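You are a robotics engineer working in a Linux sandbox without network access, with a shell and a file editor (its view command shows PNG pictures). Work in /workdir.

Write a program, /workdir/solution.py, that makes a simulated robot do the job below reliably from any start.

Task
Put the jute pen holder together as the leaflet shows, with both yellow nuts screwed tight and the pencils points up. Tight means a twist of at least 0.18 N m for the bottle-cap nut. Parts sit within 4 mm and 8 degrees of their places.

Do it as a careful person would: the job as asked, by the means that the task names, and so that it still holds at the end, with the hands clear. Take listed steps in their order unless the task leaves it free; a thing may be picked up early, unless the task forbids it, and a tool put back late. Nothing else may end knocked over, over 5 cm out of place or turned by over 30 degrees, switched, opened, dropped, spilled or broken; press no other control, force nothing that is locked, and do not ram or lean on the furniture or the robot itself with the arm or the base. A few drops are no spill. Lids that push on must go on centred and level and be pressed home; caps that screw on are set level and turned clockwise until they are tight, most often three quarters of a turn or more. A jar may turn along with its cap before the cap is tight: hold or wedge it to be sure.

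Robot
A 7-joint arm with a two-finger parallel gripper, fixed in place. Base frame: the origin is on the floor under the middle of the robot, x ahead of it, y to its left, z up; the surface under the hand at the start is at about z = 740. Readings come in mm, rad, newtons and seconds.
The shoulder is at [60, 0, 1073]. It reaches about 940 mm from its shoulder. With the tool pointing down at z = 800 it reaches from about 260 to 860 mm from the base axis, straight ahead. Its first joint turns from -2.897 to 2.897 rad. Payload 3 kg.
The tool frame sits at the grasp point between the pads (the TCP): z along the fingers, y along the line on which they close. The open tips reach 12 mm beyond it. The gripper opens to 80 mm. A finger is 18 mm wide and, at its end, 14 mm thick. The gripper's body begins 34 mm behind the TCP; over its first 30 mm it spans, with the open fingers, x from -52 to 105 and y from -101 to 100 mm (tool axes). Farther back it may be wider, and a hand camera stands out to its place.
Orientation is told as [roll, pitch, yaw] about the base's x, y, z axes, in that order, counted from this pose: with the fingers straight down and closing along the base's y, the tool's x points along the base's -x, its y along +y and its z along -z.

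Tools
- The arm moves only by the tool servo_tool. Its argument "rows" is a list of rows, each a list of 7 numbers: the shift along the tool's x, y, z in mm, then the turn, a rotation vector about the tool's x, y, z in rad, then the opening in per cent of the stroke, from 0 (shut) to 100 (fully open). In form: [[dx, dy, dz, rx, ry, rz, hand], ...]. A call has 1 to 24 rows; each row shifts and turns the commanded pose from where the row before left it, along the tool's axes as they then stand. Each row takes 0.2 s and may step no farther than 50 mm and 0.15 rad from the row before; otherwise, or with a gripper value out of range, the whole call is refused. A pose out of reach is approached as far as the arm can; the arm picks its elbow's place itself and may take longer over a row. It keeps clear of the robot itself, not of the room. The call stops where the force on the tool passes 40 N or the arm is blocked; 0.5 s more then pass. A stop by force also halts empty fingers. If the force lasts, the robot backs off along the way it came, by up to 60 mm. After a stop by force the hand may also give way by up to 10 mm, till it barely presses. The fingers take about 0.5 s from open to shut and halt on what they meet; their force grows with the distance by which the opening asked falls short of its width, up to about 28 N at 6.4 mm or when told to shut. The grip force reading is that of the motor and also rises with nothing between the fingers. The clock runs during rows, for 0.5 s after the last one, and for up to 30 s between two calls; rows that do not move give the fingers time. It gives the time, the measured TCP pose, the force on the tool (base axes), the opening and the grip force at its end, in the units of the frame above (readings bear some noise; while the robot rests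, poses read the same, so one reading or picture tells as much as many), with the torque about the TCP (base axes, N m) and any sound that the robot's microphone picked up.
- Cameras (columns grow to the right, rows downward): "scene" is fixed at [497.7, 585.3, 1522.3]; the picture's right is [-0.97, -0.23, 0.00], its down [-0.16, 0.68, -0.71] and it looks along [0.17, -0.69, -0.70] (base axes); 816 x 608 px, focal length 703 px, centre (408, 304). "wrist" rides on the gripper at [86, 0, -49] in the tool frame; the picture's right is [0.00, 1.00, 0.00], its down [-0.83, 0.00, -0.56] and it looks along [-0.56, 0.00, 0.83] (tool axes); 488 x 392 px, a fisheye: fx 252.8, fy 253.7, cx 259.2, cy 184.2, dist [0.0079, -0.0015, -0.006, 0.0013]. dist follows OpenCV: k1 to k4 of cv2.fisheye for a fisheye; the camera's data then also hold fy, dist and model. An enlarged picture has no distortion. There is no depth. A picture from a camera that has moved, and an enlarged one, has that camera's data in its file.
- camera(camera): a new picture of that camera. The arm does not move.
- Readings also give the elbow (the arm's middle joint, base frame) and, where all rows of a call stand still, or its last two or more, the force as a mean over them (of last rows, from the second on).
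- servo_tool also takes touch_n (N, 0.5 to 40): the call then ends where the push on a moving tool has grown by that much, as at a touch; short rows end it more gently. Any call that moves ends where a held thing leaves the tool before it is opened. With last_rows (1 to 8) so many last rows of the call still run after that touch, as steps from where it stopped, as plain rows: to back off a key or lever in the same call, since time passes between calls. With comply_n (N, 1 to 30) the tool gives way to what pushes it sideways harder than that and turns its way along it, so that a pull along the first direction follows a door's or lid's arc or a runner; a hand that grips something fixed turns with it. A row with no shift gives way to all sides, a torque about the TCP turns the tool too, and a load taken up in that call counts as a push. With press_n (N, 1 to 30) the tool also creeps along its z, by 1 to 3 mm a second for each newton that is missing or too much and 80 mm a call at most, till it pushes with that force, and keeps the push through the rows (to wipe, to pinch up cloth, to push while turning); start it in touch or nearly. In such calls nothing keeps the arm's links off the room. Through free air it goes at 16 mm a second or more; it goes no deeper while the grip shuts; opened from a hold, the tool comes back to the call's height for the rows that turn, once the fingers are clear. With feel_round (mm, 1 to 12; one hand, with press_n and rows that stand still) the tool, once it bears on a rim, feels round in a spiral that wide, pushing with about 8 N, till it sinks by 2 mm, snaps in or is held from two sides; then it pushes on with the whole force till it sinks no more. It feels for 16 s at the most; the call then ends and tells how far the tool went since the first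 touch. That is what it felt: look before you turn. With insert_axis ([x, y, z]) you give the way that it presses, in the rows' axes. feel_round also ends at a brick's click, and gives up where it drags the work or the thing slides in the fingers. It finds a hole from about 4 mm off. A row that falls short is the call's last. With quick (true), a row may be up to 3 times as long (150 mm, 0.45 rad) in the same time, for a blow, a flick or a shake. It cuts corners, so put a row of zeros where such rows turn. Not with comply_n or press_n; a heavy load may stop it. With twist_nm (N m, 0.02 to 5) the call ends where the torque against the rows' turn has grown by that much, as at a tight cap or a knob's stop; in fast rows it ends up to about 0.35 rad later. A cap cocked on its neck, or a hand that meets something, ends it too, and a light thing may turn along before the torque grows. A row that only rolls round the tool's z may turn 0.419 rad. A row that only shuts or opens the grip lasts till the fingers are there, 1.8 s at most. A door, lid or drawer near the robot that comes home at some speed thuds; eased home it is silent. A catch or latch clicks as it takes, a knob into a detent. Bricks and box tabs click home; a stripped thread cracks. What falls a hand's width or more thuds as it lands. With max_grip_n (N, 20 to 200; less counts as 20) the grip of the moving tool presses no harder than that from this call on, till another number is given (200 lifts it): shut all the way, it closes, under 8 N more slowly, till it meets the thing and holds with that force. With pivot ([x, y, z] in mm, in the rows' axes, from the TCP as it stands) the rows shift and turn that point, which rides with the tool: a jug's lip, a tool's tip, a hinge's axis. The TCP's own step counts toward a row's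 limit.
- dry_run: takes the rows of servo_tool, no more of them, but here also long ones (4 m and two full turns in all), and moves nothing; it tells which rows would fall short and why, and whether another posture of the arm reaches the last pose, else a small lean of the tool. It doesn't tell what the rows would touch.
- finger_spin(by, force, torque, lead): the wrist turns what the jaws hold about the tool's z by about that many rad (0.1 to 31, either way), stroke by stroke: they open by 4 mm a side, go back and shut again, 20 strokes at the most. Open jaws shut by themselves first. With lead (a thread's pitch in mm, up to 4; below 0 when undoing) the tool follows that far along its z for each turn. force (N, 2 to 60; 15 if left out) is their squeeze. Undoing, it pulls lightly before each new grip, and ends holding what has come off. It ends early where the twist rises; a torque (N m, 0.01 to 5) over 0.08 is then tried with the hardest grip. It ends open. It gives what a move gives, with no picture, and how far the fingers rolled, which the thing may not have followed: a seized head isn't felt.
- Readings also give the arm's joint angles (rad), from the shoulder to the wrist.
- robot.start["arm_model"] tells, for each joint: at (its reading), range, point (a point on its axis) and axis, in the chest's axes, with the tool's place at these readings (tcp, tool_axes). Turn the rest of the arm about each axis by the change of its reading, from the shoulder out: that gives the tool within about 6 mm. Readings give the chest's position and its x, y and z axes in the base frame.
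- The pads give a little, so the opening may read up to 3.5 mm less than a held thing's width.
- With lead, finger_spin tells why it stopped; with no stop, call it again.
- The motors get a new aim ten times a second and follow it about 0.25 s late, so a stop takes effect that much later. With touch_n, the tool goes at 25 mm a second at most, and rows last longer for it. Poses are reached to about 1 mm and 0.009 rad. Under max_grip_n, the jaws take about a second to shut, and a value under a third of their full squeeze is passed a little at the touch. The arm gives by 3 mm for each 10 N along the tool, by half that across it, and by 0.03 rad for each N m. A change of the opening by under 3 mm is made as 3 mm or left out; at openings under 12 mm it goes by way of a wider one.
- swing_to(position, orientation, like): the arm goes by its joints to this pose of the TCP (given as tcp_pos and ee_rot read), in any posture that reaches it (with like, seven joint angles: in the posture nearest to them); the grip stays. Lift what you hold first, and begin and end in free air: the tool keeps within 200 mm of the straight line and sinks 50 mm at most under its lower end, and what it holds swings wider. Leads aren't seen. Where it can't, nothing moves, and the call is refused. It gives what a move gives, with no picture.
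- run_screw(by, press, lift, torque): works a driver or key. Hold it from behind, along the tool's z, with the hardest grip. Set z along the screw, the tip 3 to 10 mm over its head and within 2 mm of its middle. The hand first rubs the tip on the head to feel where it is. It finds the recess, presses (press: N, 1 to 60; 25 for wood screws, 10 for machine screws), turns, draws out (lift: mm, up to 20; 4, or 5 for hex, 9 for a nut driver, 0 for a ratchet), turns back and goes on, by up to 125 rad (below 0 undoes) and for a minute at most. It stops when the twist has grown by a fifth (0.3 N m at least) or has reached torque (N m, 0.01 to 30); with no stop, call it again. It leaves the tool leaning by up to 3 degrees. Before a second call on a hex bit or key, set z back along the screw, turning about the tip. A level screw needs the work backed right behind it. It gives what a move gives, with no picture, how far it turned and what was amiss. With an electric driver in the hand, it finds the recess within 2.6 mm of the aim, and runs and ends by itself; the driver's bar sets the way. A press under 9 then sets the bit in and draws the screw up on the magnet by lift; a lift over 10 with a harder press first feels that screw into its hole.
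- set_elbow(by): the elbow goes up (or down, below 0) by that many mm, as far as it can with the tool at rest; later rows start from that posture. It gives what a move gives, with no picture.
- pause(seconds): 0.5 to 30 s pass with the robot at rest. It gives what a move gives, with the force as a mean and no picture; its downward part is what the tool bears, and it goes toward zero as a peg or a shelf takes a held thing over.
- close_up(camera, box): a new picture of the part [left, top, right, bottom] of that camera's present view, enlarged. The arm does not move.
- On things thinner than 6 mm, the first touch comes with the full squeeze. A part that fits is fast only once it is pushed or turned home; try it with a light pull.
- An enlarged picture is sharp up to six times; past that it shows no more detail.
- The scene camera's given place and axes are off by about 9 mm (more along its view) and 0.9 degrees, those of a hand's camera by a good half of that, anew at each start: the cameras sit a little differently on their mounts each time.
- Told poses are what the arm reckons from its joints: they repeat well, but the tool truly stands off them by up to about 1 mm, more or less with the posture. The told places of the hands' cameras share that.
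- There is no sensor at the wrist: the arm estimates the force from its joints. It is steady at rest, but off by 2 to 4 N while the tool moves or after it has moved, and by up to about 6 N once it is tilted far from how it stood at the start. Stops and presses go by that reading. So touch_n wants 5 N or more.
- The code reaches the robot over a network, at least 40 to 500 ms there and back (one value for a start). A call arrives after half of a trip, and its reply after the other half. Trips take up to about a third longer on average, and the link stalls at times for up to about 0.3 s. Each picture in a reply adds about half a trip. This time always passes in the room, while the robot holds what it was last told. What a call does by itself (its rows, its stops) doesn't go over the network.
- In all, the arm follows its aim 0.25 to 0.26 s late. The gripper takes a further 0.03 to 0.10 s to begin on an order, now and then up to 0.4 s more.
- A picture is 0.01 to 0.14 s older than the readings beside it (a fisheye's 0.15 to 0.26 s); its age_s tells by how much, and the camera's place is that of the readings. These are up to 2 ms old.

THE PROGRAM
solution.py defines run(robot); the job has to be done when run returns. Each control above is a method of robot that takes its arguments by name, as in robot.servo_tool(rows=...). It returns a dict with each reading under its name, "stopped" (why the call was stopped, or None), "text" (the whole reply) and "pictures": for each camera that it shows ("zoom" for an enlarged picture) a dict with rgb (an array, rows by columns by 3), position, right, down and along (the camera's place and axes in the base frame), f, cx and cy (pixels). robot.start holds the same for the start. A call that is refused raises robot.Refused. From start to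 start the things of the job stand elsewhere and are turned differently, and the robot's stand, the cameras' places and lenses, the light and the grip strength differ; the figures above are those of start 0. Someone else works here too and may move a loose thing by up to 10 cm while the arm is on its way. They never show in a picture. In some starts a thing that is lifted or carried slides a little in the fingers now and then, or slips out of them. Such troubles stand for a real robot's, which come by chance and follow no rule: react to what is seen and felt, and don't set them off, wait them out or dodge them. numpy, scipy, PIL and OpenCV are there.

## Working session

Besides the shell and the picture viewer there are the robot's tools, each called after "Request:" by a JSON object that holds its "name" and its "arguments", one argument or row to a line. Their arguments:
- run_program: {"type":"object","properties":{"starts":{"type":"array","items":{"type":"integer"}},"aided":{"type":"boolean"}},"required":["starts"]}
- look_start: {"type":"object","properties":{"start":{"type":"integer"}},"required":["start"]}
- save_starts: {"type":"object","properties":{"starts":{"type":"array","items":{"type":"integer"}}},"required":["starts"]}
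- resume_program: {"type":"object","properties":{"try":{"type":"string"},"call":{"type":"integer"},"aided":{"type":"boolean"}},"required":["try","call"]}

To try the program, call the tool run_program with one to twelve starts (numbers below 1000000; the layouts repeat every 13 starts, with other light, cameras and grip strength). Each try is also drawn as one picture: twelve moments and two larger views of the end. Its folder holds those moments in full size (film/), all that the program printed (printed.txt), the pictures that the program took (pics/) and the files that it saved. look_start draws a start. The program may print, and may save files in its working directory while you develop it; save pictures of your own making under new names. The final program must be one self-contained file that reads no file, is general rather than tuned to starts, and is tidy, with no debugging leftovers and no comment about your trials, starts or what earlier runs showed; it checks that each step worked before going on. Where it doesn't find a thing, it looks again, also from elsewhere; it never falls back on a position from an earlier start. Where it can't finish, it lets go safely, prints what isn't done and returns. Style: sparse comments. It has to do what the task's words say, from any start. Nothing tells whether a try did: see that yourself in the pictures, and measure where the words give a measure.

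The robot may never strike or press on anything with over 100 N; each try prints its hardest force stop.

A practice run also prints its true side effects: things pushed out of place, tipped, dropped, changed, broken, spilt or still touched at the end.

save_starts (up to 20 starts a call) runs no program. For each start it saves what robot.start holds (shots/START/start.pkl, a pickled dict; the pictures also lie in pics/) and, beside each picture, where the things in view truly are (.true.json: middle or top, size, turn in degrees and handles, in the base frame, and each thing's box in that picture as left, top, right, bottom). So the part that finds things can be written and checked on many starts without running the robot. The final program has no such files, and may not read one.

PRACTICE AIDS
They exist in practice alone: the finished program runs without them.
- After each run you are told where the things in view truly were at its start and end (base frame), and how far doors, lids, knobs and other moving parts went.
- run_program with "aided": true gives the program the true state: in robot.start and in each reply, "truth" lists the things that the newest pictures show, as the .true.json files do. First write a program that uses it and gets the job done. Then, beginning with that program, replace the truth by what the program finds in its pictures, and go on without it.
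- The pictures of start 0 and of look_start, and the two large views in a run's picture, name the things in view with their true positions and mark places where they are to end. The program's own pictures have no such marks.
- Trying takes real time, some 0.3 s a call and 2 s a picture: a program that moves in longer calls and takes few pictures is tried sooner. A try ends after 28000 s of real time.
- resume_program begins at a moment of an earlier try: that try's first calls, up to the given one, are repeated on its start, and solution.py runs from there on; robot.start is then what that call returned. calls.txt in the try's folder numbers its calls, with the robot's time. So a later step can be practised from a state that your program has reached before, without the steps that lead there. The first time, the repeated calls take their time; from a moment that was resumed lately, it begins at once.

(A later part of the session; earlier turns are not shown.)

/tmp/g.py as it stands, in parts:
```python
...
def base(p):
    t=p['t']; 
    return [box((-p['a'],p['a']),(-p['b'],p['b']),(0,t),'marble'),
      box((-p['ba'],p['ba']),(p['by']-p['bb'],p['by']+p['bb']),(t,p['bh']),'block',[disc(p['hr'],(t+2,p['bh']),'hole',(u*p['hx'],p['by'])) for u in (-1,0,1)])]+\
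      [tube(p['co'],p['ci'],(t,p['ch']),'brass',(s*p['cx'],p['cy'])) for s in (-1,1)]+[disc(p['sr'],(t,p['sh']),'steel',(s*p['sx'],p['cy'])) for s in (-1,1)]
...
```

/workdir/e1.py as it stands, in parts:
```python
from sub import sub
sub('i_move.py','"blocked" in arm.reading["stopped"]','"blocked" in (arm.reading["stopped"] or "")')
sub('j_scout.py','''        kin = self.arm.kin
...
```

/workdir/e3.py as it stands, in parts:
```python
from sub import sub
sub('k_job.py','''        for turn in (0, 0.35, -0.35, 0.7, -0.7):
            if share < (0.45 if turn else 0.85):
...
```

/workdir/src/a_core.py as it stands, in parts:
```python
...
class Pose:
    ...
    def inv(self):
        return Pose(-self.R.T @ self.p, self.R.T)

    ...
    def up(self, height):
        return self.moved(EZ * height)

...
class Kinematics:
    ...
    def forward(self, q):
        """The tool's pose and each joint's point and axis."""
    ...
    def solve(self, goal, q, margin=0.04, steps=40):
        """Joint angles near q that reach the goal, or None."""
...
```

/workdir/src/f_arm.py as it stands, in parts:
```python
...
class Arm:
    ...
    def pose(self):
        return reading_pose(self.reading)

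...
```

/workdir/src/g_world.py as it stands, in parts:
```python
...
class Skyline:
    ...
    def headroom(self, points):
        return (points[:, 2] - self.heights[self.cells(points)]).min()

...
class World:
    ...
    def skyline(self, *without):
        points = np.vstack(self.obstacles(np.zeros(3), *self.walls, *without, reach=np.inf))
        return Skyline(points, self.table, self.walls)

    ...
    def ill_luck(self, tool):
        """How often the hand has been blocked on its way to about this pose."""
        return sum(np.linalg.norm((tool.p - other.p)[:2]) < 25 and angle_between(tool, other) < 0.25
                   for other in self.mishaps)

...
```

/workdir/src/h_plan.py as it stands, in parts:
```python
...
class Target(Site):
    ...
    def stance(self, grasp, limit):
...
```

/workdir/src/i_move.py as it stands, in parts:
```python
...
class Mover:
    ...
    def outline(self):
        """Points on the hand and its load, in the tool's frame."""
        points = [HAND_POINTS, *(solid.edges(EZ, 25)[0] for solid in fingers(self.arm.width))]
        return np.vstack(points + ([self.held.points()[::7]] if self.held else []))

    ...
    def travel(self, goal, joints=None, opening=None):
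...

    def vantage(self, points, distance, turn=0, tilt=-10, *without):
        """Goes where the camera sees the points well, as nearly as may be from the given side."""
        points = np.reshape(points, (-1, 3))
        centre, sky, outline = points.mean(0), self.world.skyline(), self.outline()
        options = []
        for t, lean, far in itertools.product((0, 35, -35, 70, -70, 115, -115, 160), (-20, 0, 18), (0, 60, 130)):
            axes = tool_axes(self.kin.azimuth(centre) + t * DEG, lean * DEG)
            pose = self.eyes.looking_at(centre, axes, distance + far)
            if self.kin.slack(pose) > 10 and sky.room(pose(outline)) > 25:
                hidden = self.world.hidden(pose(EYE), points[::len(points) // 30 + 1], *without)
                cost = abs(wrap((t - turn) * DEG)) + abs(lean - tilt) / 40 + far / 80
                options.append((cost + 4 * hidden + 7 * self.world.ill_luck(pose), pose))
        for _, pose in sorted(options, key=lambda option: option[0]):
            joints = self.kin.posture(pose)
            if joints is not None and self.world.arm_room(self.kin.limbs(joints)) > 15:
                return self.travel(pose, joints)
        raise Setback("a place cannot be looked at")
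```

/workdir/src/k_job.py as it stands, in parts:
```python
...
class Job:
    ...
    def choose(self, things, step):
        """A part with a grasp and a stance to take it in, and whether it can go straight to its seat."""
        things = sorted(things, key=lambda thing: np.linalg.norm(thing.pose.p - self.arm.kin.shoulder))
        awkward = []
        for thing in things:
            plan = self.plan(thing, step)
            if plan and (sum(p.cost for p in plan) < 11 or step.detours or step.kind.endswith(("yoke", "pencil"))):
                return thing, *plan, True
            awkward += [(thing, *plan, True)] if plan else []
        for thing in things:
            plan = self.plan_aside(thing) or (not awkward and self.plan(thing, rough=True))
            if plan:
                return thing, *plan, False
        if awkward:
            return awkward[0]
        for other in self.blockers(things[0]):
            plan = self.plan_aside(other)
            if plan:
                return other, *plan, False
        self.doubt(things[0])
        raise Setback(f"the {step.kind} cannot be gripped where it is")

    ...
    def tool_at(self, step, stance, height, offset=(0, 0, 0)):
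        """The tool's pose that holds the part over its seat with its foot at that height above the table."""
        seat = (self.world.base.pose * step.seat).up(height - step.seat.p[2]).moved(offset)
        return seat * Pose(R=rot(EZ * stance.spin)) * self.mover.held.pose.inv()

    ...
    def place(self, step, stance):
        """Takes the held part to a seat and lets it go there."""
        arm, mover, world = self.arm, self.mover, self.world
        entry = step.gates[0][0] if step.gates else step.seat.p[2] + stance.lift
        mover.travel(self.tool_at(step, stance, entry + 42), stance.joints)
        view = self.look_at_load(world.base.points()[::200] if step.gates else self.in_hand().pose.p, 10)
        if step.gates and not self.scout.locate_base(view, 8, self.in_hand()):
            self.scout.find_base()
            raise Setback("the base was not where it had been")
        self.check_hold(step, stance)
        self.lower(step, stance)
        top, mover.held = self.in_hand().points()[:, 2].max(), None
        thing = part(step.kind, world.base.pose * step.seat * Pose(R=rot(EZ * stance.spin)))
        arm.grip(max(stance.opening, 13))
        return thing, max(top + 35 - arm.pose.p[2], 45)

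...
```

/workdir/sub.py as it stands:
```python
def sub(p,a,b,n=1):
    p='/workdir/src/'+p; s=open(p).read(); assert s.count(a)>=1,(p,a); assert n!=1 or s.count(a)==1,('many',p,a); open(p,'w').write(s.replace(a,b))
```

```bash
cd /workdir && for r in 034_start263 034_start268 034_start303 034_start318; do echo == $r; grep -n -B6 "slipped out" runs/$r/log.txt | cut -c1-150 | grep -v "^--"; done 2>/dev/null | head -60; sed -n 95,178p src/a_core.py
```

```text
== 034_start263
126-[ 142  213.8]   taken width 27.0
127-[ 142  213.8]   put seat [-105.   16.   18.] c2.1 hd 140 op 34 rm 8.5 lift 0
128-[ 143  215.3]   stopped: stopped in row 4: the held thing left the tool; the commanded pose is now the measured one F [-1.9, 1.6, -1.4] T [-0.09, 
129-[ 144  216.2]       grip (12.0,) -> 11.8 0.1 F [-2.0, 1.6, -0.5]
130-[ 144  216.2]       move STOP err [ -0.4   -0.2  -16.47] mrad [0. 0. 0.] F [-2.0, 1.6, -0.5] 
131-[ 145  217.2]       grip (12.0,) -> 11.8 0.0 F [-2.0, 1.5, -0.5]
132:[ 145  217.2] !!! SETBACK the reel slipped out
== 034_start268
48-[  62  123.4]         truth err [-0.36 -0.08  0.36] tilt 0 mine 0.0
49-[  64  128.5]       move ok err [ 0.43 -0.66  0.38] mrad [-1. -2. -1.] F [-1.9, -2.2, 0.9] touch
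50-[  65  130.0]   stopped: stopped in row 2: the held thing left the tool; the commanded pose is now the measured one F [-1.2, -2.6, 1.2] T [0.08, -0
51-[  66  131.7]       grip (36,) -> 37.3 6.9 F [-1.3, -3.2, 1.3]
52-[  68  135.2]   stopped: stopped in row 5: the held thing left the tool; the commanded pose is now the measured one F [0.1, 1.6, 2.3] T [-0.28, -0.
53-[  70  137.6]       grip (36.0,) -> 36.0 0.1 F [0.1, 1.5, 2.6]
54:[  70  137.6] !!! SETBACK the short can slipped out
== 034_start303
108-[ 111  183.0]   put seat [-105.   16.   18.] c2.6 hd -140 op 34 rm 8.5 lift 0
109-[ 113  186.6]   stopped: the held thing left the tool; the commanded pose is now the measured one F [-1.0, -0.9, -0.2] T [0.01, -0.05, 0.23]
110-[ 113  186.6]   SOUND heard: thud
111-[ 114  187.8]       grip (12.0,) -> 11.7 0.1 F [-1.3, 0.0, -0.3]
112-[ 115  188.6]       SWING posture off [-0.03 -0.44  0.07  0.67  0.04 -0.04  1.26]
113-[ 116  189.6]       grip (12.0,) -> 11.7 0.0 F [-1.4, -0.1, -0.3]
114:[ 116  189.6] !!! SETBACK the reel slipped out
510-[ 493  801.6]       grip (46,) -> 58.5 35.5 F [1.0, -1.3, 2.4]
511-[ 495  804.2]   taken width 58.5
512-[ 495  804.2]   put seat [-33.  16.  69.] c5.0 hd 170 op 68 rm 3.6 lift 24
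513-[ 496  806.0]   stopped: stopped in row 4: the held thing left the tool; the commanded pose is now the measured one F [-0.1, -1.3, -1.2] T [0.06, 
514-[ 497  806.9]       grip (46.0,) -> 45.6 0.1 F [-0.3, -1.3, -1.2]
515-[ 498  807.9]       grip (46.0,) -> 45.6 0.1 F [-0.2, -1.3, -1.2]
516:[ 498  807.9] !!! SETBACK the green bangle slipped out
== 034_start318
327-[ 308  488.9]         truth err [ 0.01 -0.21 -0.01] tilt 0 mine 0.0
328-[ 310  492.8]       move ok err [ 0.14 -0.75  0.74] mrad [-2. -1.  2.] F [1.5, 1.5, 0.4] touch
329-[ 311  493.9]       grip (16,) -> 29.2 33.2 F [0.5, 1.2, 1.4]
330-[ 313  496.2]   stopped: stopped in row 4: the held thing left the tool; the commanded pose is now the measured one F [1.7, 0.4, -0.1] T [-0.2, -0
331-[ 314  497.2]       grip (16.0,) -> 16.2 0.1 F [1.6, 0.2, -0.1]
332-[ 315  498.1]       grip (16.0,) -> 16.2 0.1 F [1.7, 0.4, 0.0]
333:[ 315  498.1] !!! SETBACK the nut slipped out
680-[ 624  976.2]     fit yellow pencil  sh 0.59 d [0.11 1.24 0.21] deg [0. 0. 0.] 0.1s
681-[ 624  976.2]         truth err [ 0.24 -6.51  0.48] tilt 90 mine 90.0
682-[ 626  980.8]       move ok err [-0.36  0.21 -0.12] mrad [-5. -0.  2.] F [1.3, -1.1, 2.0] touch
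683-[ 627  982.0]       grip (-7,) -> 6.5 32.5 F [3.3, -0.6, 1.7]
684-[ 629  983.6]   stopped: stopped in row 1: the held thing left the tool; the commanded pose is now the measured one F [1.3, -0.7, -0.8] T [-0.03, 
685-[ 630  984.5]       grip (0.0,) -> 0.0 24.3 F [1.2, -1.0, -0.7]
686:[ 630  984.5] !!! SETBACK the yellow pencil slipped out


def reading_pose(reading):
    return Pose(reading["tcp_pos"], Rotation.from_euler("xyz", reading["ee_rot"]).as_matrix() @ DOWN)


# ---------------------------------------------------------------- kinematics

ARM_STRETCHED, ARM_FOLDED, ARM_RADIUS, WRIST_OFFSET, WRIST_LENGTH = 719, 235, 62, 88, 207


class Kinematics:
    def __init__(self, start):
        model = start["arm_model"]
        chest = Pose(start["chest position"], np.array(start["chest axes"]).T)
        self.at = np.array(model["at"])
        self.range = np.array(model["range"])
        self.range[3, 0] = 0.45
        self.points = chest(model["point"])
        self.axes = unit(np.array(model["axis"]) @ chest.R.T)
        self.tool = reading_pose(start)
        self.shoulder = self.points[0]

    def forward(self, q):
        """The tool's pose and each joint's point and axis."""
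        R, t = np.eye(3), np.zeros(3)
        points, axes = np.empty((7, 3)), np.empty((7, 3))
        for i in range(7):
            points[i], axes[i] = R @ self.points[i] + t, R @ self.axes[i]
            turn = rot(self.axes[i] * (q[i] - self.at[i]))
            t = t + R @ (self.points[i] - turn @ self.points[i])
            R = R @ turn
        return Pose(t, R) * self.tool, points, axes

    def solve(self, goal, q, margin=0.04, steps=40):
        """Joint angles near q that reach the goal, or None."""
        q = np.array(q, float)
        low, high = self.range[:, 0] + margin, self.range[:, 1] - margin
        for _ in range(steps):
            pose, points, axes = self.forward(q)
            error = np.r_[(goal.p - pose.p) / 300, rotvec(goal.R @ pose.R.T)]
            if np.abs(error).max() < 1e-3:
                return q
            jacobian = np.vstack([np.cross(axes, pose.p - points).T / 300, axes.T])
            free = np.ones(7, bool)
            for _ in range(3):
                part = jacobian * free
                step = part.T @ np.linalg.solve(part @ part.T + 1e-3 * np.eye(6), error)
                stuck = ((q <= low) & (step < 0)) | ((q >= high) & (step > 0))
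                if not stuck.any():
                    break
                free &= ~stuck
            q = np.clip(q + step * min(1, 0.4 / max(np.abs(step).max(), 1e-9)), low, high)
        return None

    def azimuth(self, point):
        return np.arctan2(point[1] - self.shoulder[1], point[0] - self.shoulder[0])

    def slack(self, goal):
        """How much farther (mm) the arm could stretch or fold at this pose."""
        x, y, z = goal.inv()(self.shoulder)
        length = np.hypot(np.hypot(x, y) - WRIST_OFFSET, z + WRIST_LENGTH)
        return min(ARM_STRETCHED - length, length - ARM_FOLDED)

    def posture(self, goal):
        """Joint angles with the elbow up that reach the goal, or None."""
        if self.slack(goal) < 0:
            return None
        azimuth = self.azimuth(goal((0, 0, -WRIST_LENGTH)))
        roll = wrap(azimuth - np.arctan2(-goal.R[0, 1], goal.R[1, 1]) + 0.78) - 0.78
        return self.solve(goal, [azimuth, 0, 0, 2.1, 0, 1.0, np.clip(roll, -3.5, 1.95)])

    def strain(self, q):
        """Grows as a joint nears its limit or the wrist straightens."""
        room = np.minimum(q - self.range[:, 0], self.range[:, 1] - q)
        return 8 * np.maximum(0, 0.25 - np.delete(room, 3)).sum() + 4 * max(0, 0.35 - abs(q[5]))

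    def limbs(self, q):
        """Middles of balls that cover elbow, forearm and wrist."""
        tool, points, axes = self.forward(q)
        elbow, wrist = points[3], points[5]
        return np.vstack([np.linspace(elbow, wrist, 5), elbow + np.outer(SIDES, 60 * axes[3]),
                          np.linspace((elbow + wrist) / 2 + 50 * axes[5], wrist + 72 * axes[5], 3),
                          tool([(0, 0, -200), (0, 0, -250)])])
```

```bash
cd /workdir && cat sub.py && python - <<'E'
from sub import sub
sub('i_move.py','''    def vantage(self, points''','''    def carry(self, goal, joints):
        """Takes a load round the front of the base rather than across the open cans."""
        world, start = self.world, self.arm.joints
        ends = world.base.pose.inv()([self.arm.pose.p, goal.p])
        across = (np.abs(np.linspace(*ends, 50)[:, :2]) < 85).all(1)
        for (u, v, _), share in zip(ends, (0.3, 0.8)):
            if v > -110 and across.any() and not across[[0, -1]].any():
                posture = start + (joints - start) * share
                corner = Pose(world.base.pose((np.sign(u) * 150, -110, ends[1, 2])), self.kin.forward(posture)[0].R)
                corner = corner.up(max(0, 20 - world.skyline().headroom(corner(self.outline()))))
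                if self.kin.solve(corner, posture) is not None and not world.ill_luck(corner):
                    self.travel(corner, posture)
        self.travel(goal, joints)

    def vantage(self, points''')
sub('k_job.py','mover.travel(self.tool_at(step, stance, entry + 42), stance.joints)','mover.carry(self.tool_at(step, stance, entry + 42), stance.joints)')
sub('k_job.py','''        things = sorted(things, key=lambda thing: np.linalg.norm(thing.pose.p - self.arm.kin.shoulder))
''','''        side = self.world.base.pose.R[:, 0] * step.seat.p[0]
        things = sorted(things, key=lambda thing: -thing.pose.p @ side)
''')
E
python an.py 039_start93 2>&1 | cut -c1-200 | tail -40
```

```text
def sub(p,a,b,n=1):
    p='/workdir/src/'+p; s=open(p).read(); assert s.count(a)>=1,(p,a); assert n!=1 or s.count(a)==1,('many',p,a); open(p,'w').write(s.replace(a,b))
 136 reel           c0.1+0.4 t10 rm12.0 sl 39: 85 |put c3.1 rm6.9 l0: 84 b68 85 b71 86 > STOP1 low18.4 86 True
 163 reel           STOPOVER c3.6+8.8 t40 rm4.1 sl 6: 91 76 |put c1.4 rm4.6 l0: 72 low0.5
 185 reel           c0.1+0.0 t-10 rm12.0 sl 144: 87 |put c2.3 rm9.0 l0: 80 b81 82 b99 82 > low18.0 96(e1.7) True
 212 yoke           c2.9+0.3 t16 rm3.8 sl 129: 79 |put c0.3 rm12.0 l0: 76 b79 84 t64 77 > 80 s64 79 > 80 b79 70 > low53.2 66 True
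 249 nut            c0.1+0.0 t-10 rm12.0 sl 194: 100 |put c0.0 rm3.2 l0: 98 b91 94 b79 84 > STOP2 low60.5 95 True
 272 TIGHTEN        95 . . . . . . . . <stopped: stopped in row 8: the torque grew by the amount asked; the co> T <stopped: stopped in row 2: the torque grew by the amount asked; the co> T b78 92 <tig
 323 nut            c0.1+0.0 t-10 rm12.0 sl 233: 98 |put c0.1 rm7.7 l0: 94 b95 87 b95 77 > STOP1 low60.1 94 True
 348 TIGHTEN        96 . . . . . . . . . . <stopped: stopped in row 2: the torque grew by the amount asked; the co> T <stopped: stopped in row 2: the torque grew by the amount asked; the co> T b98 90 
 410 red bangle     c0.0+0.6 t-0 rm12.0 sl 158: 90 |put c7.3 rm4.4 l34: 77 b96 63 t97 68 > low91.6 45 True
 437 green bangle   c0.4+0.0 t-20 rm12.0 sl 113: 86 |put c2.4 rm3.8 l0: <FORCED drop green bangle from 160> <SOUND heard: thud> <!!! SETBACK the green bangle slipped out>
 452 green bangle   <SEARCH green bangle [406.37  -6.69 904.47]> 92 <CONFIRM True green bangle [404.8  -5.3 745.5] tilt 0 TRUTH [([405.0, -5.0, 746.0], -159.0, 0), ([404.0, 96.0, 746.0], 97.0, 0)]> Fa
 464 green bangle   c0.4+0.0 t-20 rm12.0 sl 112: 88 |put c2.5 rm3.7 l0: 73 b70 57 s87 53 > low57.2 44 True
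 490 green bangle   c0.1+0.3 t-10 rm12.0 sl 88: 92 |put c6.4 rm3.9 l24: 87 b93 81 t98 74 > low92.8 54 True
 516 red bangle     c0.1+0.0 t-10 rm12.0 sl 207: 87 |put c0.4 rm6.1 l0: <FORCED drop red bangle from 161> <SOUND heard: thud> <!!! SETBACK the red bangle slipped out>
 533 red bangle     <SEARCH red bangle [573.65 135.8  905.72]> 84 <CONFIRM True red bangle [612.1 101.5 745.4] tilt 0 TRUTH [([633.0, 318.0, 803.0], -112.0, 0), ([612.0, 102.0, 746.0], -8.0, 0)]> Fals
 547 red bangle     c0.1+0.2 t-10 rm4.3 sl 206: 83 |put c0.5 rm6.7 l0: 64 b74 49(e1.9) s91 62 > low68.7 47 True
 573 orange divider c0.6+0.5 t10 rm12.0 sl 40: 89 |put c0.2 rm3.8 l0: <FORCED drop orange divider from 163> <SOUND heard: thud> <!!! SETBACK the orange divider slipped out>
 590 orange divider <SEARCH orange divider [708.75 430.92 929.92]> 41 <CONFIRM False orange divider [738.  433.5 741.2] tilt 90 TRUTH [([730.0, 427.0, 770.0], -87.0, 58)]> 22(e12.9) <CONFIRM False ora
 636 orange divider <SEARCH orange divider [708.75 430.92 929.92]> 37 <CONFIRM False orange divider [726.  417.5 780. ] tilt 101 TRUTH [([730.0, 427.0, 770.0], -87.0, 58)]> 38 <CONFIRM False orange di
 721 orange divider <SEARCH orange divider [708.75 430.92 929.92]> 43 <CONFIRM False orange divider [740.5 425.7 741.2] tilt 90 TRUTH [([730.0, 427.0, 770.0], -87.0, 58)]> 12 <CONFIRM False orange div
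 851 orange divider <SEARCH orange divider [708.75 430.92 929.92]> 32 <CONFIRM False orange divider [737.9 428.7 741.2] tilt 90 TRUTH [([730.0, 427.0, 770.0], -87.0, 58)]> 20 <CONFIRM False orange div
 907 orange divider STOPOVER c7.4+0.9 t-66 rm4.0 sl 40: 94 78 |put c0.6 rm8.2 l0: 98 low0.7
 930 orange divider c0.5+0.2 t-0 rm12.0 sl 175: 84 |put c0.2 rm4.5 l0: 90 b79 87 s95 79 > low48.1 77 True
 957 orange divider 86
 958 blue divider   c0.9+0.9 t-30 rm12.0 sl 43: 44(e2.9) <SEARCH blue divider [755.72 446.15 771.47]> 66(e2.7) <CONFIRM True blue divider [759.5 446.1 771.5] tilt 0 TRUTH [([757.0, 447.0, 772.0], -95.
 977 blue divider   c0.9+0.9 t-30 rm12.0 sl 40: 47(e2.6) |put c0.5 rm4.5 l0: <FORCED drop blue divider from 150> <SOUND heard: thud> <!!! SETBACK the blue divider slipped out>
 994 blue divider   <SEARCH blue divider [747.86 416.67 915.04]> 30(e9.6) <CONFIRM False blue divider [752.9 403.  741.2] tilt 90 TRUTH [([749.0, 402.0, 751.0], 166.0, 72)]> 89 <CONFIRM True blue divi
1024 blue divider   c2.1+0.9 t10 rm12.0 sl 23: 0 <SEARCH blue divider [601.15 -21.46 796.92]> 13 <CONFIRM False blue divider [639.7  33.9 771.2] tilt 0 TRUTH [([749.0, 402.0, 751.0], 166.0, 72)]> 28(e
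1072 blue divider   <SEARCH blue divider [601.15 -21.46 796.92]> 45 <CONFIRM False blue divider [637.8   8.  771.2] tilt 0 TRUTH [([749.0, 402.0, 751.0], 166.0, 72)]> 16 <CONFIRM False blue divider [6
1160 blue divider   <SEARCH blue divider [601.15 -21.46 796.92]> 47 <CONFIRM False blue divider [ 804.7 -179.2  839.6] tilt 41 TRUTH [([749.0, 402.0, 751.0], 166.0, 72)]> 12 <CONFIRM False blue divide
1191 blue divider   <planning rough=True True 0.2s> STOPOVER c6.0+0.3 t-0 rm12.0 sl 45: 0 <SEARCH blue divider [ 850.6  -222.63  804.24]> 31(e9.6) <CONFIRM False blue divider [752.9 408.6 741.2] tilt 
1229 blue divider   <SEARCH blue divider [ 850.6  -222.63  804.24]> 28 <CONFIRM False blue divider [ 866.2 -250.9  762.9] tilt 97 TRUTH [([749.0, 402.0, 751.0], 166.0, 72)]> 0 <CONFIRM False blue divi
1324 blue divider   <SEARCH blue divider [ 850.6  -222.63  804.24]> 31 <CONFIRM False blue divider [ 871.7 -237.2  757.6] tilt 84 TRUTH [([749.0, 402.0, 751.0], 166.0, 72)]> 27 <CONFIRM False blue div
1404 blue divider   <planning rough=True False 0.9s> <planning rough=True False 0.9s> <blockers []> <!!! SETBACK the blue divider cannot be gripped where it is>
1404 blue divider   <SEARCH blue divider [748.81 401.79 750.55]> 30(e9.7) <CONFIRM False blue divider [752.8 403.6 741.2] tilt 90 TRUTH [([749.0, 402.0, 751.0], 166.0, 72)]> 87 <CONFIRM True blue divi
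1434 blue divider   <planning rough=True True 1.4s> STOPOVER c8.0+0.9 t-44 rm7.1 sl 219: 0 <SEARCH blue divider [643.22  -5.26 760.91]> 28(e9.7) <CONFIRM False blue divider [753.3 409.1 741.2] tilt 90
1472 blue divider   <SEARCH blue divider [643.22  -5.26 760.91]> 11 <CONFIRM False blue divider [642.8  10.8 771.2] tilt 0 TRUTH [([749.0, 402.0, 751.0], 166.0, 72)]> 31(e10.5) <CONFIRM False blue div
1552 blue divider   <planning rough=True False 0.9s> <planning rough=True False 0.9s> <blockers []> <!!! SETBACK the blue divider cannot be gripped where it is>
1552 blue divider   <SEARCH blue divider [748.77 401.65 750.59]> 30(e10.6) <CONFIRM False blue divider [752.4 403.2 741.2] tilt 90 TRUTH [([749.0, 402.0, 751.0], 166.0, 72)]> 97 <CONFIRM True blue div
1582 blue divider   <planning rough=True True 1.3s> STOPOVER c9.1+0.4 t78 rm3.5 sl 237: 40 57 |put c24.0 rm12.0 l0: 47 low42.7 <SEARCH blue divider [ 413.74 -241.22  772.02]> 31(e9.8) <CONFIRM False b
```

```bash
cd /workdir && grep "CONFIRM" runs/039_start93/log.txt | grep divider | cut -c1-130 | awk '{print}' | grep -n "True\|7[2-5][0-9]\.[0-9 ] *4[0-3][0-9]\." | cut -c1-100; grep -n "CONFIRM\|SETBACK" runs/039_start97/log.txt | grep divider | cut -c1-150 | head -8;  grep -n "CONFIRM\|SETBACK" runs/039_start89/log.txt | grep divider | cut -c1-150 | head -12
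```

```text
1:[ 604 1038.7]   CONFIRM False orange divider [738.  433.5 741.2] tilt 90 TRUTH [([730.0, 427.0, 77
2:[ 612 1054.5]   CONFIRM False orange divider [725.8 411.4 770.3] tilt 157 TRUTH [([730.0, 427.0, 7
3:[ 648 1148.8]   CONFIRM False orange divider [726.  417.5 780. ] tilt 101 TRUTH [([730.0, 427.0, 7
4:[ 656 1172.0]   CONFIRM False orange divider [736.7 428.7 741.2] tilt 90 TRUTH [([730.0, 427.0, 77
5:[ 664 1196.2]   CONFIRM False orange divider [722.6 436.7 771.2] tilt 0 TRUTH [([730.0, 427.0, 770
6:[ 676 1224.3]   CONFIRM False orange divider [744.4 424.9 771.2] tilt 0 TRUTH [([730.0, 427.0, 770
10:[ 735 1361.2]   CONFIRM False orange divider [740.5 425.7 741.2] tilt 90 TRUTH [([730.0, 427.0, 7
11:[ 743 1390.7]   CONFIRM False orange divider [727.4 410.6 775.3] tilt 163 TRUTH [([730.0, 427.0, 
12:[ 752 1412.2]   CONFIRM False orange divider [745.5 424.5 771.2] tilt 0 TRUTH [([730.0, 427.0, 77
22:[ 863 1675.3]   CONFIRM False orange divider [737.9 428.7 741.2] tilt 90 TRUTH [([730.0, 427.0, 7
23:[ 871 1708.8]   CONFIRM False orange divider [745.6 424.7 771.2] tilt 0 TRUTH [([730.0, 427.0, 77
26:[ 899 1801.6]   CONFIRM False orange divider [758.9 430.1 741.2] tilt 90 TRUTH [([730.0, 427.0, 7
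27:[ 907 1822.7]   CONFIRM True orange divider [730.4 426.3 769.5] tilt 58 TRUTH [([730.0, 427.0, 77
28:[ 977 1946.5]   CONFIRM True blue divider [759.5 446.1 771.5] tilt 0 TRUTH [([757.0, 447.0, 772.0
29:[1008 1997.9]   CONFIRM False blue divider [752.9 403.  741.2] tilt 90 TRUTH [([749.0, 402.0, 751
30:[1024 2035.8]   CONFIRM True blue divider [601.2 -21.5 796.9] tilt 71 TRUTH [([749.0, 402.0, 751.
32:[1062 2112.2]   CONFIRM False blue divider [752.9 408.9 741.2] tilt 90 TRUTH [([749.0, 402.0, 751
36:[1123 2250.1]   CONFIRM False blue divider [752.9 409.2 741.2] tilt 90 TRUTH [([749.0, 402.0, 751
39:[1152 2318.2]   CONFIRM False blue divider [757.2 430.8 741.2] tilt 90 TRUTH [([749.0, 402.0, 751
42:[1191 2397.4]   CONFIRM True blue divider [ 850.6 -222.6  804.2] tilt 99 TRUTH [([749.0, 402.0, 7
43:[1215 2443.2]   CONFIRM False blue divider [752.9 408.6 741.2] tilt 90 TRUTH [([749.0, 402.0, 751
47:[1275 2578.1]   CONFIRM False blue divider [753.  408.7 741.2] tilt 90 TRUTH [([749.0, 402.0, 751
51:[1316 2666.6]   CONFIRM False blue divider [757.2 431.5 741.2] tilt 90 TRUTH [([749.0, 402.0, 751
54:[1362 2767.4]   CONFIRM False blue divider [753.  409.9 741.2] tilt 90 TRUTH [([749.0, 402.0, 751
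58:[1404 2865.5]   CONFIRM True blue divider [748.8 401.8 750.5] tilt 73 TRUTH [([749.0, 402.0, 751.
59:[1418 2897.0]   CONFIRM False blue divider [752.8 403.6 741.2] tilt 90 TRUTH [([749.0, 402.0, 751
60:[1434 2935.7]   CONFIRM True blue divider [643.2  -5.3 760.9] tilt 111 TRUTH [([749.0, 402.0, 751
61:[1462 2999.6]   CONFIRM False blue divider [753.3 409.1 741.2] tilt 90 TRUTH [([749.0, 402.0, 751
65:[1523 3144.8]   CONFIRM False blue divider [753.1 409.6 741.2] tilt 90 TRUTH [([749.0, 402.0, 751
68:[1552 3212.4]   CONFIRM True blue divider [748.8 401.6 750.6] tilt 73 TRUTH [([749.0, 402.0, 751.
69:[1566 3242.4]   CONFIRM False blue divider [752.4 403.2 741.2] tilt 90 TRUTH [([749.0, 402.0, 751
70:[1582 3280.5]   CONFIRM True blue divider [643.9 -11.2 759.8] tilt 128 TRUTH [([749.0, 402.0, 751
71:[1625 3369.1]   CONFIRM False blue divider [750.6 410.2 741.2] tilt 90 TRUTH [([749.0, 402.0, 751
606:[ 592 1022.7] !!! SETBACK the blue divider slipped out
625:[ 603 1041.0]   CONFIRM True blue divider [696.8 621.7 742.1] tilt 90 TRUTH [([697.0, 621.0, 742.0], -175.0, 90)]
632:[ 603 1041.0] !!! SETBACK the blue divider cannot be gripped where it is
650:[ 611 1056.9]   CONFIRM True blue divider [696.8 621.7 742.1] tilt 90 TRUTH [([697.0, 621.0, 742.0], -175.0, 90)]
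657:[ 611 1056.9] !!! SETBACK the blue divider cannot be gripped where it is
675:[ 621 1074.0]   CONFIRM True blue divider [696.9 621.6 742.1] tilt 90 TRUTH [([697.0, 621.0, 742.0], -175.0, 90)]
682:[ 621 1074.0] !!! SETBACK the blue divider cannot be gripped where it is
700:[ 631 1090.7]   CONFIRM True blue divider [696.7 621.6 742.2] tilt 90 TRUTH [([697.0, 621.0, 742.0], -175.0, 90)]
511:[ 497  824.0] !!! SETBACK the orange divider slipped out
565:[ 512  848.1]   CONFIRM True orange divider [681.9 456.5 770. ] tilt 55 TRUTH [([682.0, 456.0, 770.0], -95.0, 55)]
669:[ 580  950.9]   CONFIRM False blue divider [708.3 447.3 772.4] tilt 0 TRUTH [([706.0, 447.0, 772.0], -95.0, 5)]
704:[ 592  975.5]   CONFIRM False blue divider [716.  458.7 742.4] tilt 90 TRUTH [([706.0, 447.0, 772.0], -95.0, 5)]
716:[ 612 1023.3] !!! SETBACK the blue divider is not to be found
797:[ 626 1047.8]   CONFIRM True blue divider [706.3 446.8 771.9] tilt 5 TRUTH [([706.0, 447.0, 772.0], -95.0, 5)]
810:[ 638 1072.3] !!! SETBACK the blue divider slipped out
829:[ 653 1094.4]   CONFIRM True blue divider [759.5 442.9 742.5] tilt 90 TRUTH [([759.0, 443.0, 742.0], -95.0, 90)]
```

```bash
cd /workdir && cat src/e_fit.py
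```

```text
# ---------------------------------------------------------------- fitting outlines

# hue and its tolerance in degrees, least and most saturation
PAINTS = {
    "teal": (177, 20, 0.28, 1.0),
    "green": (105, 45, 0.28, 1.0),
    "red": (2, 13, 0.46, 1.0),
    "yellow": (49, 11, 0.52, 1.0),
    "orange": (22, 10, 0.64, 1.0),
    "blue": (226, 20, 0.28, 1.0),
    "brass": (48, 9, 0.38, 1.0),
    "block": (18, 9, 0.24, 0.70),
    "copper": (14, 18, 0.72, 1.0),
    "beech": (38, 7, 0.28, 0.62),
    "cedar": (35, 12, 0.15, 0.58),
    "twine": (31, 9, 0.22, 0.60),
    "wood": (31, 6, 0.24, 0.54),
    "marble": (0, 180, 0.0, 0.22),
    "paper": (0, 180, 0.0, 0.20),
    "thread": (0, 180, 0.0, 0.32),
    "insert": (0, 180, 0.0, 0.32),
    "steel": (0, 180, 0.0, 0.28),
    "finger": (0, 180, 0.0, 0.25),
}
WOOD, LAMPLIGHT = np.array([1.0, 0.797, 0.585]), np.array([1.0, 0.91, 0.82], np.float32)
DARK = ("hole", "pad")
CLOSE_TO_WOOD = ("beech", "cedar", "twine")
BLEACHED = ("yellow", "orange", "red", "beech")


def soft(x):
    return 0.5 + 0.5 * np.tanh(x)


def likeness(rgb, paint):
    hue, tolerance, least, most = PAINTS[paint]
    hsv = cv2.cvtColor(np.ascontiguousarray(rgb, np.float32), cv2.COLOR_RGB2HSV)
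    glare = soft((rgb[..., 0] - 238) / 8) if paint in BLEACHED else 0
    off = np.abs((hsv[..., 0] - hue - 8 * glare + 180) % 360 - 180)
    like = soft((tolerance + 8 * glare - off) / 2.5) if tolerance < 180 else np.ones_like(off)
    if least > 0:
        like = like * soft((hsv[..., 1] - least * (1 - 0.45 * glare)) / 0.05)
    if most < 1:
        like = like * soft((most - hsv[..., 1]) / 0.05)
    return like


def white_balance(views, places):
    """Gains that give the table, which is bare at most of these places, its usual tint."""
    pixels = []
    for view in views:
        uv = view.project(places)[None]
        pixels.append(view.sample(uv)[view.inside(uv) & (view.sample(uv, view.clear.astype(np.float32)) > 0.5)])
    pixels = np.vstack(pixels) + 1
    tints = np.log(pixels / pixels[:, :1] / WOOD)[pixels[:, 0] < 250]
    tint = np.median(tints, 0)
    for reach in (0.15, 0.08, 0.08):
        tint = np.median(tints[np.abs(tints - tint).max(1) < reach], 0)
    return np.exp(-tint).astype(np.float32)


def side_score(paint, beyond, near, far):
    """How well colours on the two sides of an edge fit a paint on the near side."""
    if paint in DARK:
        return soft(np.log((far.sum(-1) + 20) / (near.sum(-1) + 20)) / 0.15 - 1)
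    if paint not in PAINTS or (paint, beyond) == ("twine", "copper"):
        return np.ones(near.shape[:-1])
    score = 0.05 + 0.95 * likeness(near, paint)
    if not beyond and paint not in CLOSE_TO_WOOD:
        score = score * (1 - 0.8 * likeness(far, paint))
    return score


class Outline:
    """Points where a thing's paint meets another in one view."""

    def __init__(self, view, camera, thing, others=(), step=2.0):
        self.view = view
        eye = thing.pose.inv()(camera.p)
        shapes = [s for solid in thing.solids if solid.paint for s in (solid, *solid.holes)]
        found = [shape.edges(eye, step) for shape in shapes]
        self.shape = np.concatenate([np.full(len(p), i) for i, (p, _) in enumerate(found)])
        self.points, tangents = (np.vstack(column) for column in zip(*found))
        self.across = unit(np.cross(tangents, self.points - eye))
        uv = view.project(thing.pose(self.points), camera)
        ahead = (thing.pose(self.points) - camera.p) @ camera.R[:, 2] > 10
        tangents = tangents[self.keep(view.inside(uv, 6) & ahead)]

        world, across = thing.pose(self.points), self.across @ thing.pose.R.T
        reach = np.linalg.norm(world - camera.p, axis=1)
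        offsets = np.array([-1.0, -0.04, 0.04, 1.0])
        rays = unit(world + offsets[:, None, None] * across - camera.p).reshape(-1, 3)
        depth, paint, owner = (a.reshape(4, -1) for a in cast([thing, *others], camera.p, rays))
        mine = (owner[1:3] == 0) & (np.abs(depth[1:3] - reach) < 2.5)
        clean = (paint[0] == paint[1]) & (paint[2] == paint[3]) & (paint[1] != paint[2])
        covered = ((owner > 0) & (depth < reach - 2.5)).any(0)
        painted = (mine & (paint[1:3] != "")).any(0)
        self.paints, self.foreign = paint[1:3].T, owner[1:3].T > 0
        tangents = tangents[self.keep(painted & clean & ~covered)]

        self.uv = view.project(thing.pose(self.points), camera)
        self.along = unit(view.project(thing.pose(self.points + 0.1 * tangents), camera) - self.uv)
        outward = (view.project(thing.pose(self.points + 0.1 * self.across), camera) - self.uv) * 10
        self.normal = self.along[:, ::-1] * (1, -1)
        self.scale = (outward * self.normal).sum(1)
        self.normal *= np.sign(self.scale)[:, None]
        self.scale = np.abs(self.scale)

    def keep(self, mask):
        for name in ("points", "across", "shape", "paints", "foreign"):
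            if hasattr(self, name):
                setattr(self, name, getattr(self, name)[mask])
        return mask

    def scan(self, reach, taps):
        """Scores each place within reach (mm) across the outline as the edge."""
        self.pitch = np.maximum(reach * self.scale / taps, 0.7)
        self.taps = taps
        offsets = np.arange(-taps - 3, taps + 4) * self.pitch[:, None]
        line = self.uv[:, None] + offsets[..., None] * self.normal[:, None]
        spread = np.maximum(0.3 * self.scale, 1)[:, None, None] * self.along[:, None]
        colour = np.mean([self.view.sample(line + k * spread) for k in (-1, -0.5, 0, 0.5, 1)], 0)
        slope = ndimage.gaussian_filter1d(colour, 1.1, axis=1, order=1)[:, 3:-3]
        self.slope = np.linalg.norm(slope, axis=-1)
        contrast = self.slope / (colour[:, 3:-3].mean(-1) + 25)
        self.score = contrast / (contrast + 0.04) * self.view.inside(line[:, 3:-3])
        for a, b in set(map(tuple, self.paints)):
            rows = (self.paints == (a, b)).all(1)
            before, after = colour[rows, :-6], colour[rows, 6:]
            for side, fits in enumerate((side_score(a, b, before, after), side_score(b, a, after, before))):
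                self.score[rows] *= np.maximum(fits, 0.35 * self.foreign[rows, side, None])

    def match(self, expected, width):
        """Takes the best edge near each expected offset (pixels)."""
        rows = np.arange(len(self.uv))
        slope = self.slope
        peak = np.zeros(slope.shape, bool)
        peak[:, 1:-1] = (slope[:, 1:-1] >= slope[:, :-2]) & (slope[:, 1:-1] > slope[:, 2:])
        offsets = np.arange(-self.taps, self.taps + 1) * self.pitch[:, None]
        width = np.maximum(width * self.scale, 1.5 * self.pitch)[:, None]
        value = peak * self.score * np.exp(-0.5 * ((offsets - expected[:, None]) / width) ** 2)
        best = np.clip(value.argmax(1), 1, 2 * self.taps - 1)
        a, b, c = (slope[rows, best + k] for k in (-1, 0, 1))
        fine = np.clip(0.5 * (a - c) / np.minimum(a - 2 * b + c, -1e-6), -0.5, 0.5)
        self.offset = offsets[rows, best] + fine * self.pitch
        self.weight = self.score[rows, best] * (value[rows, best] > 0.03)

    def shift(self, camera, pose):
        return ((self.view.project(pose(self.points), camera) - self.uv) * self.normal).sum(1)


class Sight:
    """A thing in a view; place(x) gives the camera's and the thing's pose for parameters x."""

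    def __init__(self, view, thing, place, others=(), step=2.0):
        self.view, self.thing, self.place, self.others, self.step = view, thing, place, others, step

    def outline(self, x):
        camera, pose = self.place(x)
        outline = Outline(self.view, camera, self.thing.at(pose), self.others, self.step)
        nudges = np.eye(len(x)) * 1e-4
        outline.jacobian = np.column_stack([outline.shift(*self.place(x + d)) / 1e-4 for d in nudges])
        return outline


def fit(sights, sigma, trials=None, reaches=(2.5, 1.0), x=None):
    """Parameters that lay the outlines on the pictures' edges, and the share of them that fits."""
    sigma = np.asarray(sigma, float)
    x = np.zeros(len(sigma)) if x is None else np.array(x, float)
    if trials is not None:
        total = np.zeros(len(trials))
        for o in (sight.outline(x) for sight in sights):
            if len(o.uv):
                shifts = trials @ o.jacobian.T
                o.scan(np.percentile(np.abs(shifts / o.scale).max(0), 80) + 1, 30)
                score = ndimage.maximum_filter1d(o.score, 3, axis=1)
                index = np.rint(shifts / o.pitch).astype(int) + o.taps
                valid = (index >= 0) & (index <= 2 * o.taps)
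                total += (score[np.arange(len(o.uv)), np.clip(index, 0, 2 * o.taps)] * valid).sum(1)
        x = x + trials[(total * np.exp(-((trials / sigma) ** 2).sum(1) / 60)).argmax()]
    share = 0.0
    for reach in reaches:
        outlines = [o for o in (sight.outline(x) for sight in sights) if len(o.uv)]
        if sum(len(o.uv) for o in outlines) < 10:
            return x, 0.0
        for o in outlines:
            o.scan(reach, 14)
        scale = np.concatenate([o.scale for o in outlines])
        jacobian = np.vstack([o.jacobian for o in outlines]) / scale[:, None]
        step = np.zeros(len(x))
        for width in reach * np.array([0.7, 0.4, 0.25]):
            for o in outlines:
                o.match(o.jacobian @ step, width)
            offset = np.concatenate([o.offset for o in outlines]) / scale
            weight = np.concatenate([o.weight for o in outlines])
            noise = np.hypot(0.5 * width, 0.4 / scale)
            for _ in range(4):
                error = offset - jacobian @ step
                w = weight / (1 + (error / noise) ** 2) ** 2 / (2 * noise) ** 2
                normal = (jacobian.T * w) @ jacobian + np.diag(sigma ** -2)
                step = np.linalg.solve(normal, jacobian.T @ (w * offset) - x / sigma ** 2)
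        x = x + step
        error = offset - jacobian @ step
        share = np.mean(np.clip(weight * 5 - 0.75, 0, 1) * (np.abs(error) < np.hypot(0.4, 0.8 / scale)))
    return x, float(share)


def grid(size, **axes):
    """Trial parameters: for each index ('i0', ...) a pair of reach and spacing."""
    ranges = [np.zeros(1)] * size
    for name, (reach, spacing) in axes.items():
        n = int(round(reach / spacing))
        ranges[int(name[1:])] = np.arange(-n, n + 1) * spacing
    return np.array(list(itertools.product(*ranges)))
```

```bash
cd /workdir && cat t_tum.py | head -40; echo ----; cat t_false.py | head -30; echo ---; cat dev.py; for r in $(ls runs | cut -c1-3 | sort -u | tail -22); do echo -n "$r:$(cat runs/${r}_*/log.txt 2>/dev/null | grep -c CONFIRM) "; done; cat src/b_view.py | sed -n 1,65p
```

```text
exec(open('replay.py').read())
np.set_printoptions(precision=2,suppress=True,linewidth=200)
tag,kind=sys.argv[1]+'/',sys.argv[2]; calls=[int(c) for c in sys.argv[3].split(',')]; c=np.array([float(x) for x in sys.argv[4].split(',')]+[740]); reach=float(sys.argv[5])
V,F=load_run(tag); job=job_of(tag,calls[0]); views=[view_of(V[k]) for k in calls]
others=job.world.things()
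t=time.time(); th=part(kind,Pose())
found=tumble(th,views,others,c,reach,5); print(time.time()-t)
res=[]
for s,p in found:
    g=th.at(p); seen,share=match(g,views,Pose(middle(g)),(5,5,5,.15,.15,.15),others,None,(4,2.5,1.2,.8) if views[0].dist is None else (5,4,3))
    print(round(s,2),middle(g),round(np.degrees(p.lean)),'->',middle(seen),round(np.degrees(seen.pose.lean)),round(share,2)); res.append((share,seen))
seen=max(res,key=lambda r:r[0])[1]
ims=[]
for v in views:
    ims+=[cv2.resize(draw(v,v.camera,seen,[v.hand,*others]),(488,488)),cv2.resize(cv2.cvtColor((Silhouette(v,th,others).like*255).astype(np.uint8),cv2.COLOR_GRAY2BGR),(488,488))]
mont(ims,'v/a.png',4,.8)
----
exec(open('/workdir/replay.py').read())
def others_of(os_): return [Thing(k,SHAPES[k],Pose(p,R)) for k,p,R in os_ if k in SHAPES]
def measures(v,th,oth):
    o=Outline(v,v.camera,th,[v.hand,*oth],1.5)
    if len(o.uv)<10: return None
    o.scan(0.8,14); o.match(np.zeros(len(o.uv)),0.3)
    near=np.abs(o.offset/o.scale)<np.hypot(.4,.8/o.scale)
    own=np.where(o.foreign,'',o.paints)
    out=[]
    for thr in (.12,.2,.3):
        ok=near&(o.weight>thr); g={p:ok[(own==p).any(1)].mean() for p in set(own.ravel())-{''} if (own==p).any(1).mean()>.15}
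        out+=[ok.mean(),min(g.values())]
    return out
rows=[]; rng=np.random.default_rng(0)
sc=object.__new__(Scout)
for tag in sys.argv[1:]:
    V,F=load_run(tag); done=set()
    for call,kind,(p,R),(fp,fR),sigma,others,a,k in F:
        if tuple(sigma)[:2]!=(10,10) or call in done or V[call]['pic'].get('model')=='fisheye': continue
        done.add(call); v=view_of(V[call]); oth=others_of(others)
        class W: 
            def around(s,*a): return oth
        sc.world=W()
        th=part(kind,Pose(p,R)); seen,sh=sc.settle(th,[v],10); m=measures(v,seen,oth)
        if m: rows.append((tag,call,kind,'true',m))
        if p[2]>775: continue
        c=middle(th); z=p[2]-rests(kind)[0][0].p[2]
        for kb in ('short can','tall can','reel','nut','red bangle','yellow pencil','orange divider'):
            for sh_ in ((0,0,0),(28,0,0),(-28,0,0),(0,28,0)):
                if (kb==kind)==(sh_==(0,0,0)) or (kb!=kind and rng.random()<.4): continue
---
import pickle, sys, glob, json
sys.path.insert(0,'/workdir')
from mont import mont
for f in sorted(glob.glob('/workdir/src/[a-x]_*.py')): exec(compile(open(f).read(),f,'exec'))
def bgr(v): return np.ascontiguousarray(np.clip(v.rgb if hasattr(v,'rgb') else v,0,255).astype(np.uint8)[...,::-1])
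def start(s): return pickle.load(open(f'/workdir/shots/{s}/start.pkl','rb'))
def mount_of(st): return reading_pose(st).inv()*View(st['pictures']['wrist']).told
np.set_printoptions(precision=3,suppress=True,linewidth=170)
def draw(view,camera,thing,others=(),im=None,step=2.0):
    im=bgr(view) if im is None else im
    o=Outline(view,camera,thing,others,step)
    if len(o.uv):
        o.scan(1.0,14); o.match(np.zeros(len(o.uv)),0.4)
        for uv,w,of,s in zip(o.uv,o.weight,o.offset,o.scale):
            ok=w>0.12 and abs(of/s)<np.hypot(.4,.8/s)
            cv2.circle(im,(int(round(uv[0]*16)),int(round(uv[1]*16))),20,(255,80,0) if ok else (255,0,255),-1,cv2.LINE_AA,4)
    return im
from scipy.optimize import least_squares
def shapes(sol): return [s for solid in sol if solid.paint for s in (solid,*solid.holes)]
def dimfit(items,p0,sig,reaches=(3,1.5,1,0.7),step=1.5):
    """items: (view, f(p)->(camera,thing,others))"""
    keys=[k for k in p0 if sig.get(k,sig.get('*',0))>0]; p=dict(p0); S=np.array([sig.get(k,sig.get('*')) for k in keys]); x0=np.array([p0[k] for k in keys],float); x=x0.copy()
    def P(x): return {**p0,**dict(zip(keys,x))}
    for reach in reaches:
        J=[];r=[];w=[]
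        for v,f in items:
            c,t,oth=f(P(x)); o=Outline(v,c,t,oth,step)
            if not len(o.uv): continue
            o.scan(reach,14); o.match(np.zeros(len(o.uv)),reach*.5)
            sh=shapes(t.solids); U=np.zeros_like(o.points)
            for i,s in enumerate(sh): m=o.shape==i; U[m]=s.pose.inv()(o.points[m])/s.half
            cols=[]
            for d in np.eye(len(x))*1e-4:
                c2,t2,_=f(P(x+d)); Q=np.zeros_like(U)
                for i,s in enumerate(shapes(t2.solids)): m=o.shape==i; Q[m]=s.pose(U[m]*s.half)
                cols.append(((v.project(t2.pose(Q),c2)-o.uv)*o.normal).sum(1)/1e-4/o.scale)
            J.append(np.column_stack(cols)); r.append(o.offset/o.scale); w.append(o.weight)
        J=np.vstack(J); r=np.concatenate(r); w=np.concatenate(w); d=np.zeros(len(x))
        for n in (reach*.6,reach*.4,reach*.3,reach*.3,reach*.3):
            e=r-J@d; W=w/(1+(e/n)**2)**2/(2*n)**2
            d=np.linalg.solve((J.T*W)@J+np.diag(S**-2.),J.T@(W*r)-(x-x0)/S**2)
        x=x+d; e=r-J@d
    print('n',len(r),'med err',np.median(np.abs(e[w>.12])),'inl',np.mean((w>.12)&(np.abs(e)<.4)))
    return P(x)
def show(p): print({k:round(float(v),4 if abs(v)<.1 else 2) for k,v in p.items()})
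013:0 014:0 015:0 016:0 017:0 018:0 019:0 020:0 021:0 022:21 023:2 024:163 025:4 026:3 033:0 034:9 035:0 036:0 037:0 038:0 039:134 040:0 

# ---------------------------------------------------------------- pictures

class View:
    """A picture, the camera's told pose and, for the wrist camera, the tool's pose."""

    def __init__(self, picture, mount=None, width=None):
        self.rgb = np.asarray(picture["rgb"])[..., :3].astype(np.float32)
        u, _, vt = np.linalg.svd(np.array([picture["right"], picture["down"], picture["along"]]).T)
        self.told = Pose(picture["position"], u @ vt)
        self.camera = self.told
        self.tool = self.told * mount.inv() if mount else None
        self.width = width
        self.f = np.array([picture["f"], picture.get("fy", picture["f"])])
        self.centre = np.array([picture["cx"], picture["cy"]])
        self.dist = picture.get("dist") if picture.get("model") == "fisheye" else None

    def pixels(self, local):
        """Pixel coordinates of points given in the camera's axes."""
        if self.dist is None:
            xy = local[..., :2] / np.maximum(local[..., 2:], 1e-3)
        else:
            r = np.maximum(np.linalg.norm(local[..., :2], axis=-1, keepdims=True), 1e-9)
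            t = np.arctan2(r, local[..., 2:])
            xy = local[..., :2] / r * t * np.polyval([*self.dist[::-1], 1], t * t)
        return xy * self.f + self.centre - 0.5

    def project(self, points, camera=None):
        camera = camera or self.camera
        return self.pixels((np.asarray(points, float) - camera.p) @ camera.R)

    def rays(self, uv):
        """Directions of pixels in the camera's axes."""
        xy = (uv + 0.5 - self.centre) / self.f
        if self.dist is None:
            return unit(np.column_stack([xy, np.ones(len(xy))]))
        r = np.maximum(np.linalg.norm(xy, axis=1), 1e-9)
        t = np.linspace(0, 1.5, 200)
        t = np.interp(r, t * np.polyval([*self.dist[::-1], 1], t * t), t)
        return np.column_stack([xy / r[:, None] * np.sin(t)[:, None], np.cos(t)])

    def render(self, things):
        """Depth and paint of these things at every third pixel."""
        h, w = self.rgb.shape[:2]
        uv = np.mgrid[1:h:3, 1:w:3][::-1]
        rays = self.rays(uv.reshape(2, -1).T)
        depth, paint, _ = cast(things, self.camera.p, rays @ self.camera.R.T)
        return np.where(rays[:, 2] > 0.5, depth, 0).reshape(uv.shape[1:]), paint.reshape(uv.shape[1:])

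    def uncovered(self, things, spare=1):
        """Which pixels show none of these things."""
        free = ndimage.minimum_filter(np.isinf(self.render(things)[0]), 2 * spare + 1)
        return cv2.resize(free.astype(np.uint8), self.rgb.shape[1::-1], interpolation=cv2.INTER_NEAREST) > 0

    def inside(self, uv, border=1):
        h, w = self.rgb.shape[:2]
        u, v = uv[..., 0], uv[..., 1]
        return (u >= border) & (v >= border) & (u <= w - 1 - border) & (v <= h - 1 - border)

    def sample(self, uv, image=None):
        image = self.rgb if image is None else image
        grid = np.clip(uv, -1e4, 1e4).astype(np.float32).reshape(-1, uv.shape[-2], 2)
        out = cv2.remap(image, grid, None, cv2.INTER_LINEAR, borderMode=cv2.BORDER_REPLICATE)
        return out.reshape(uv.shape[:-1] + image.shape[2:])
```

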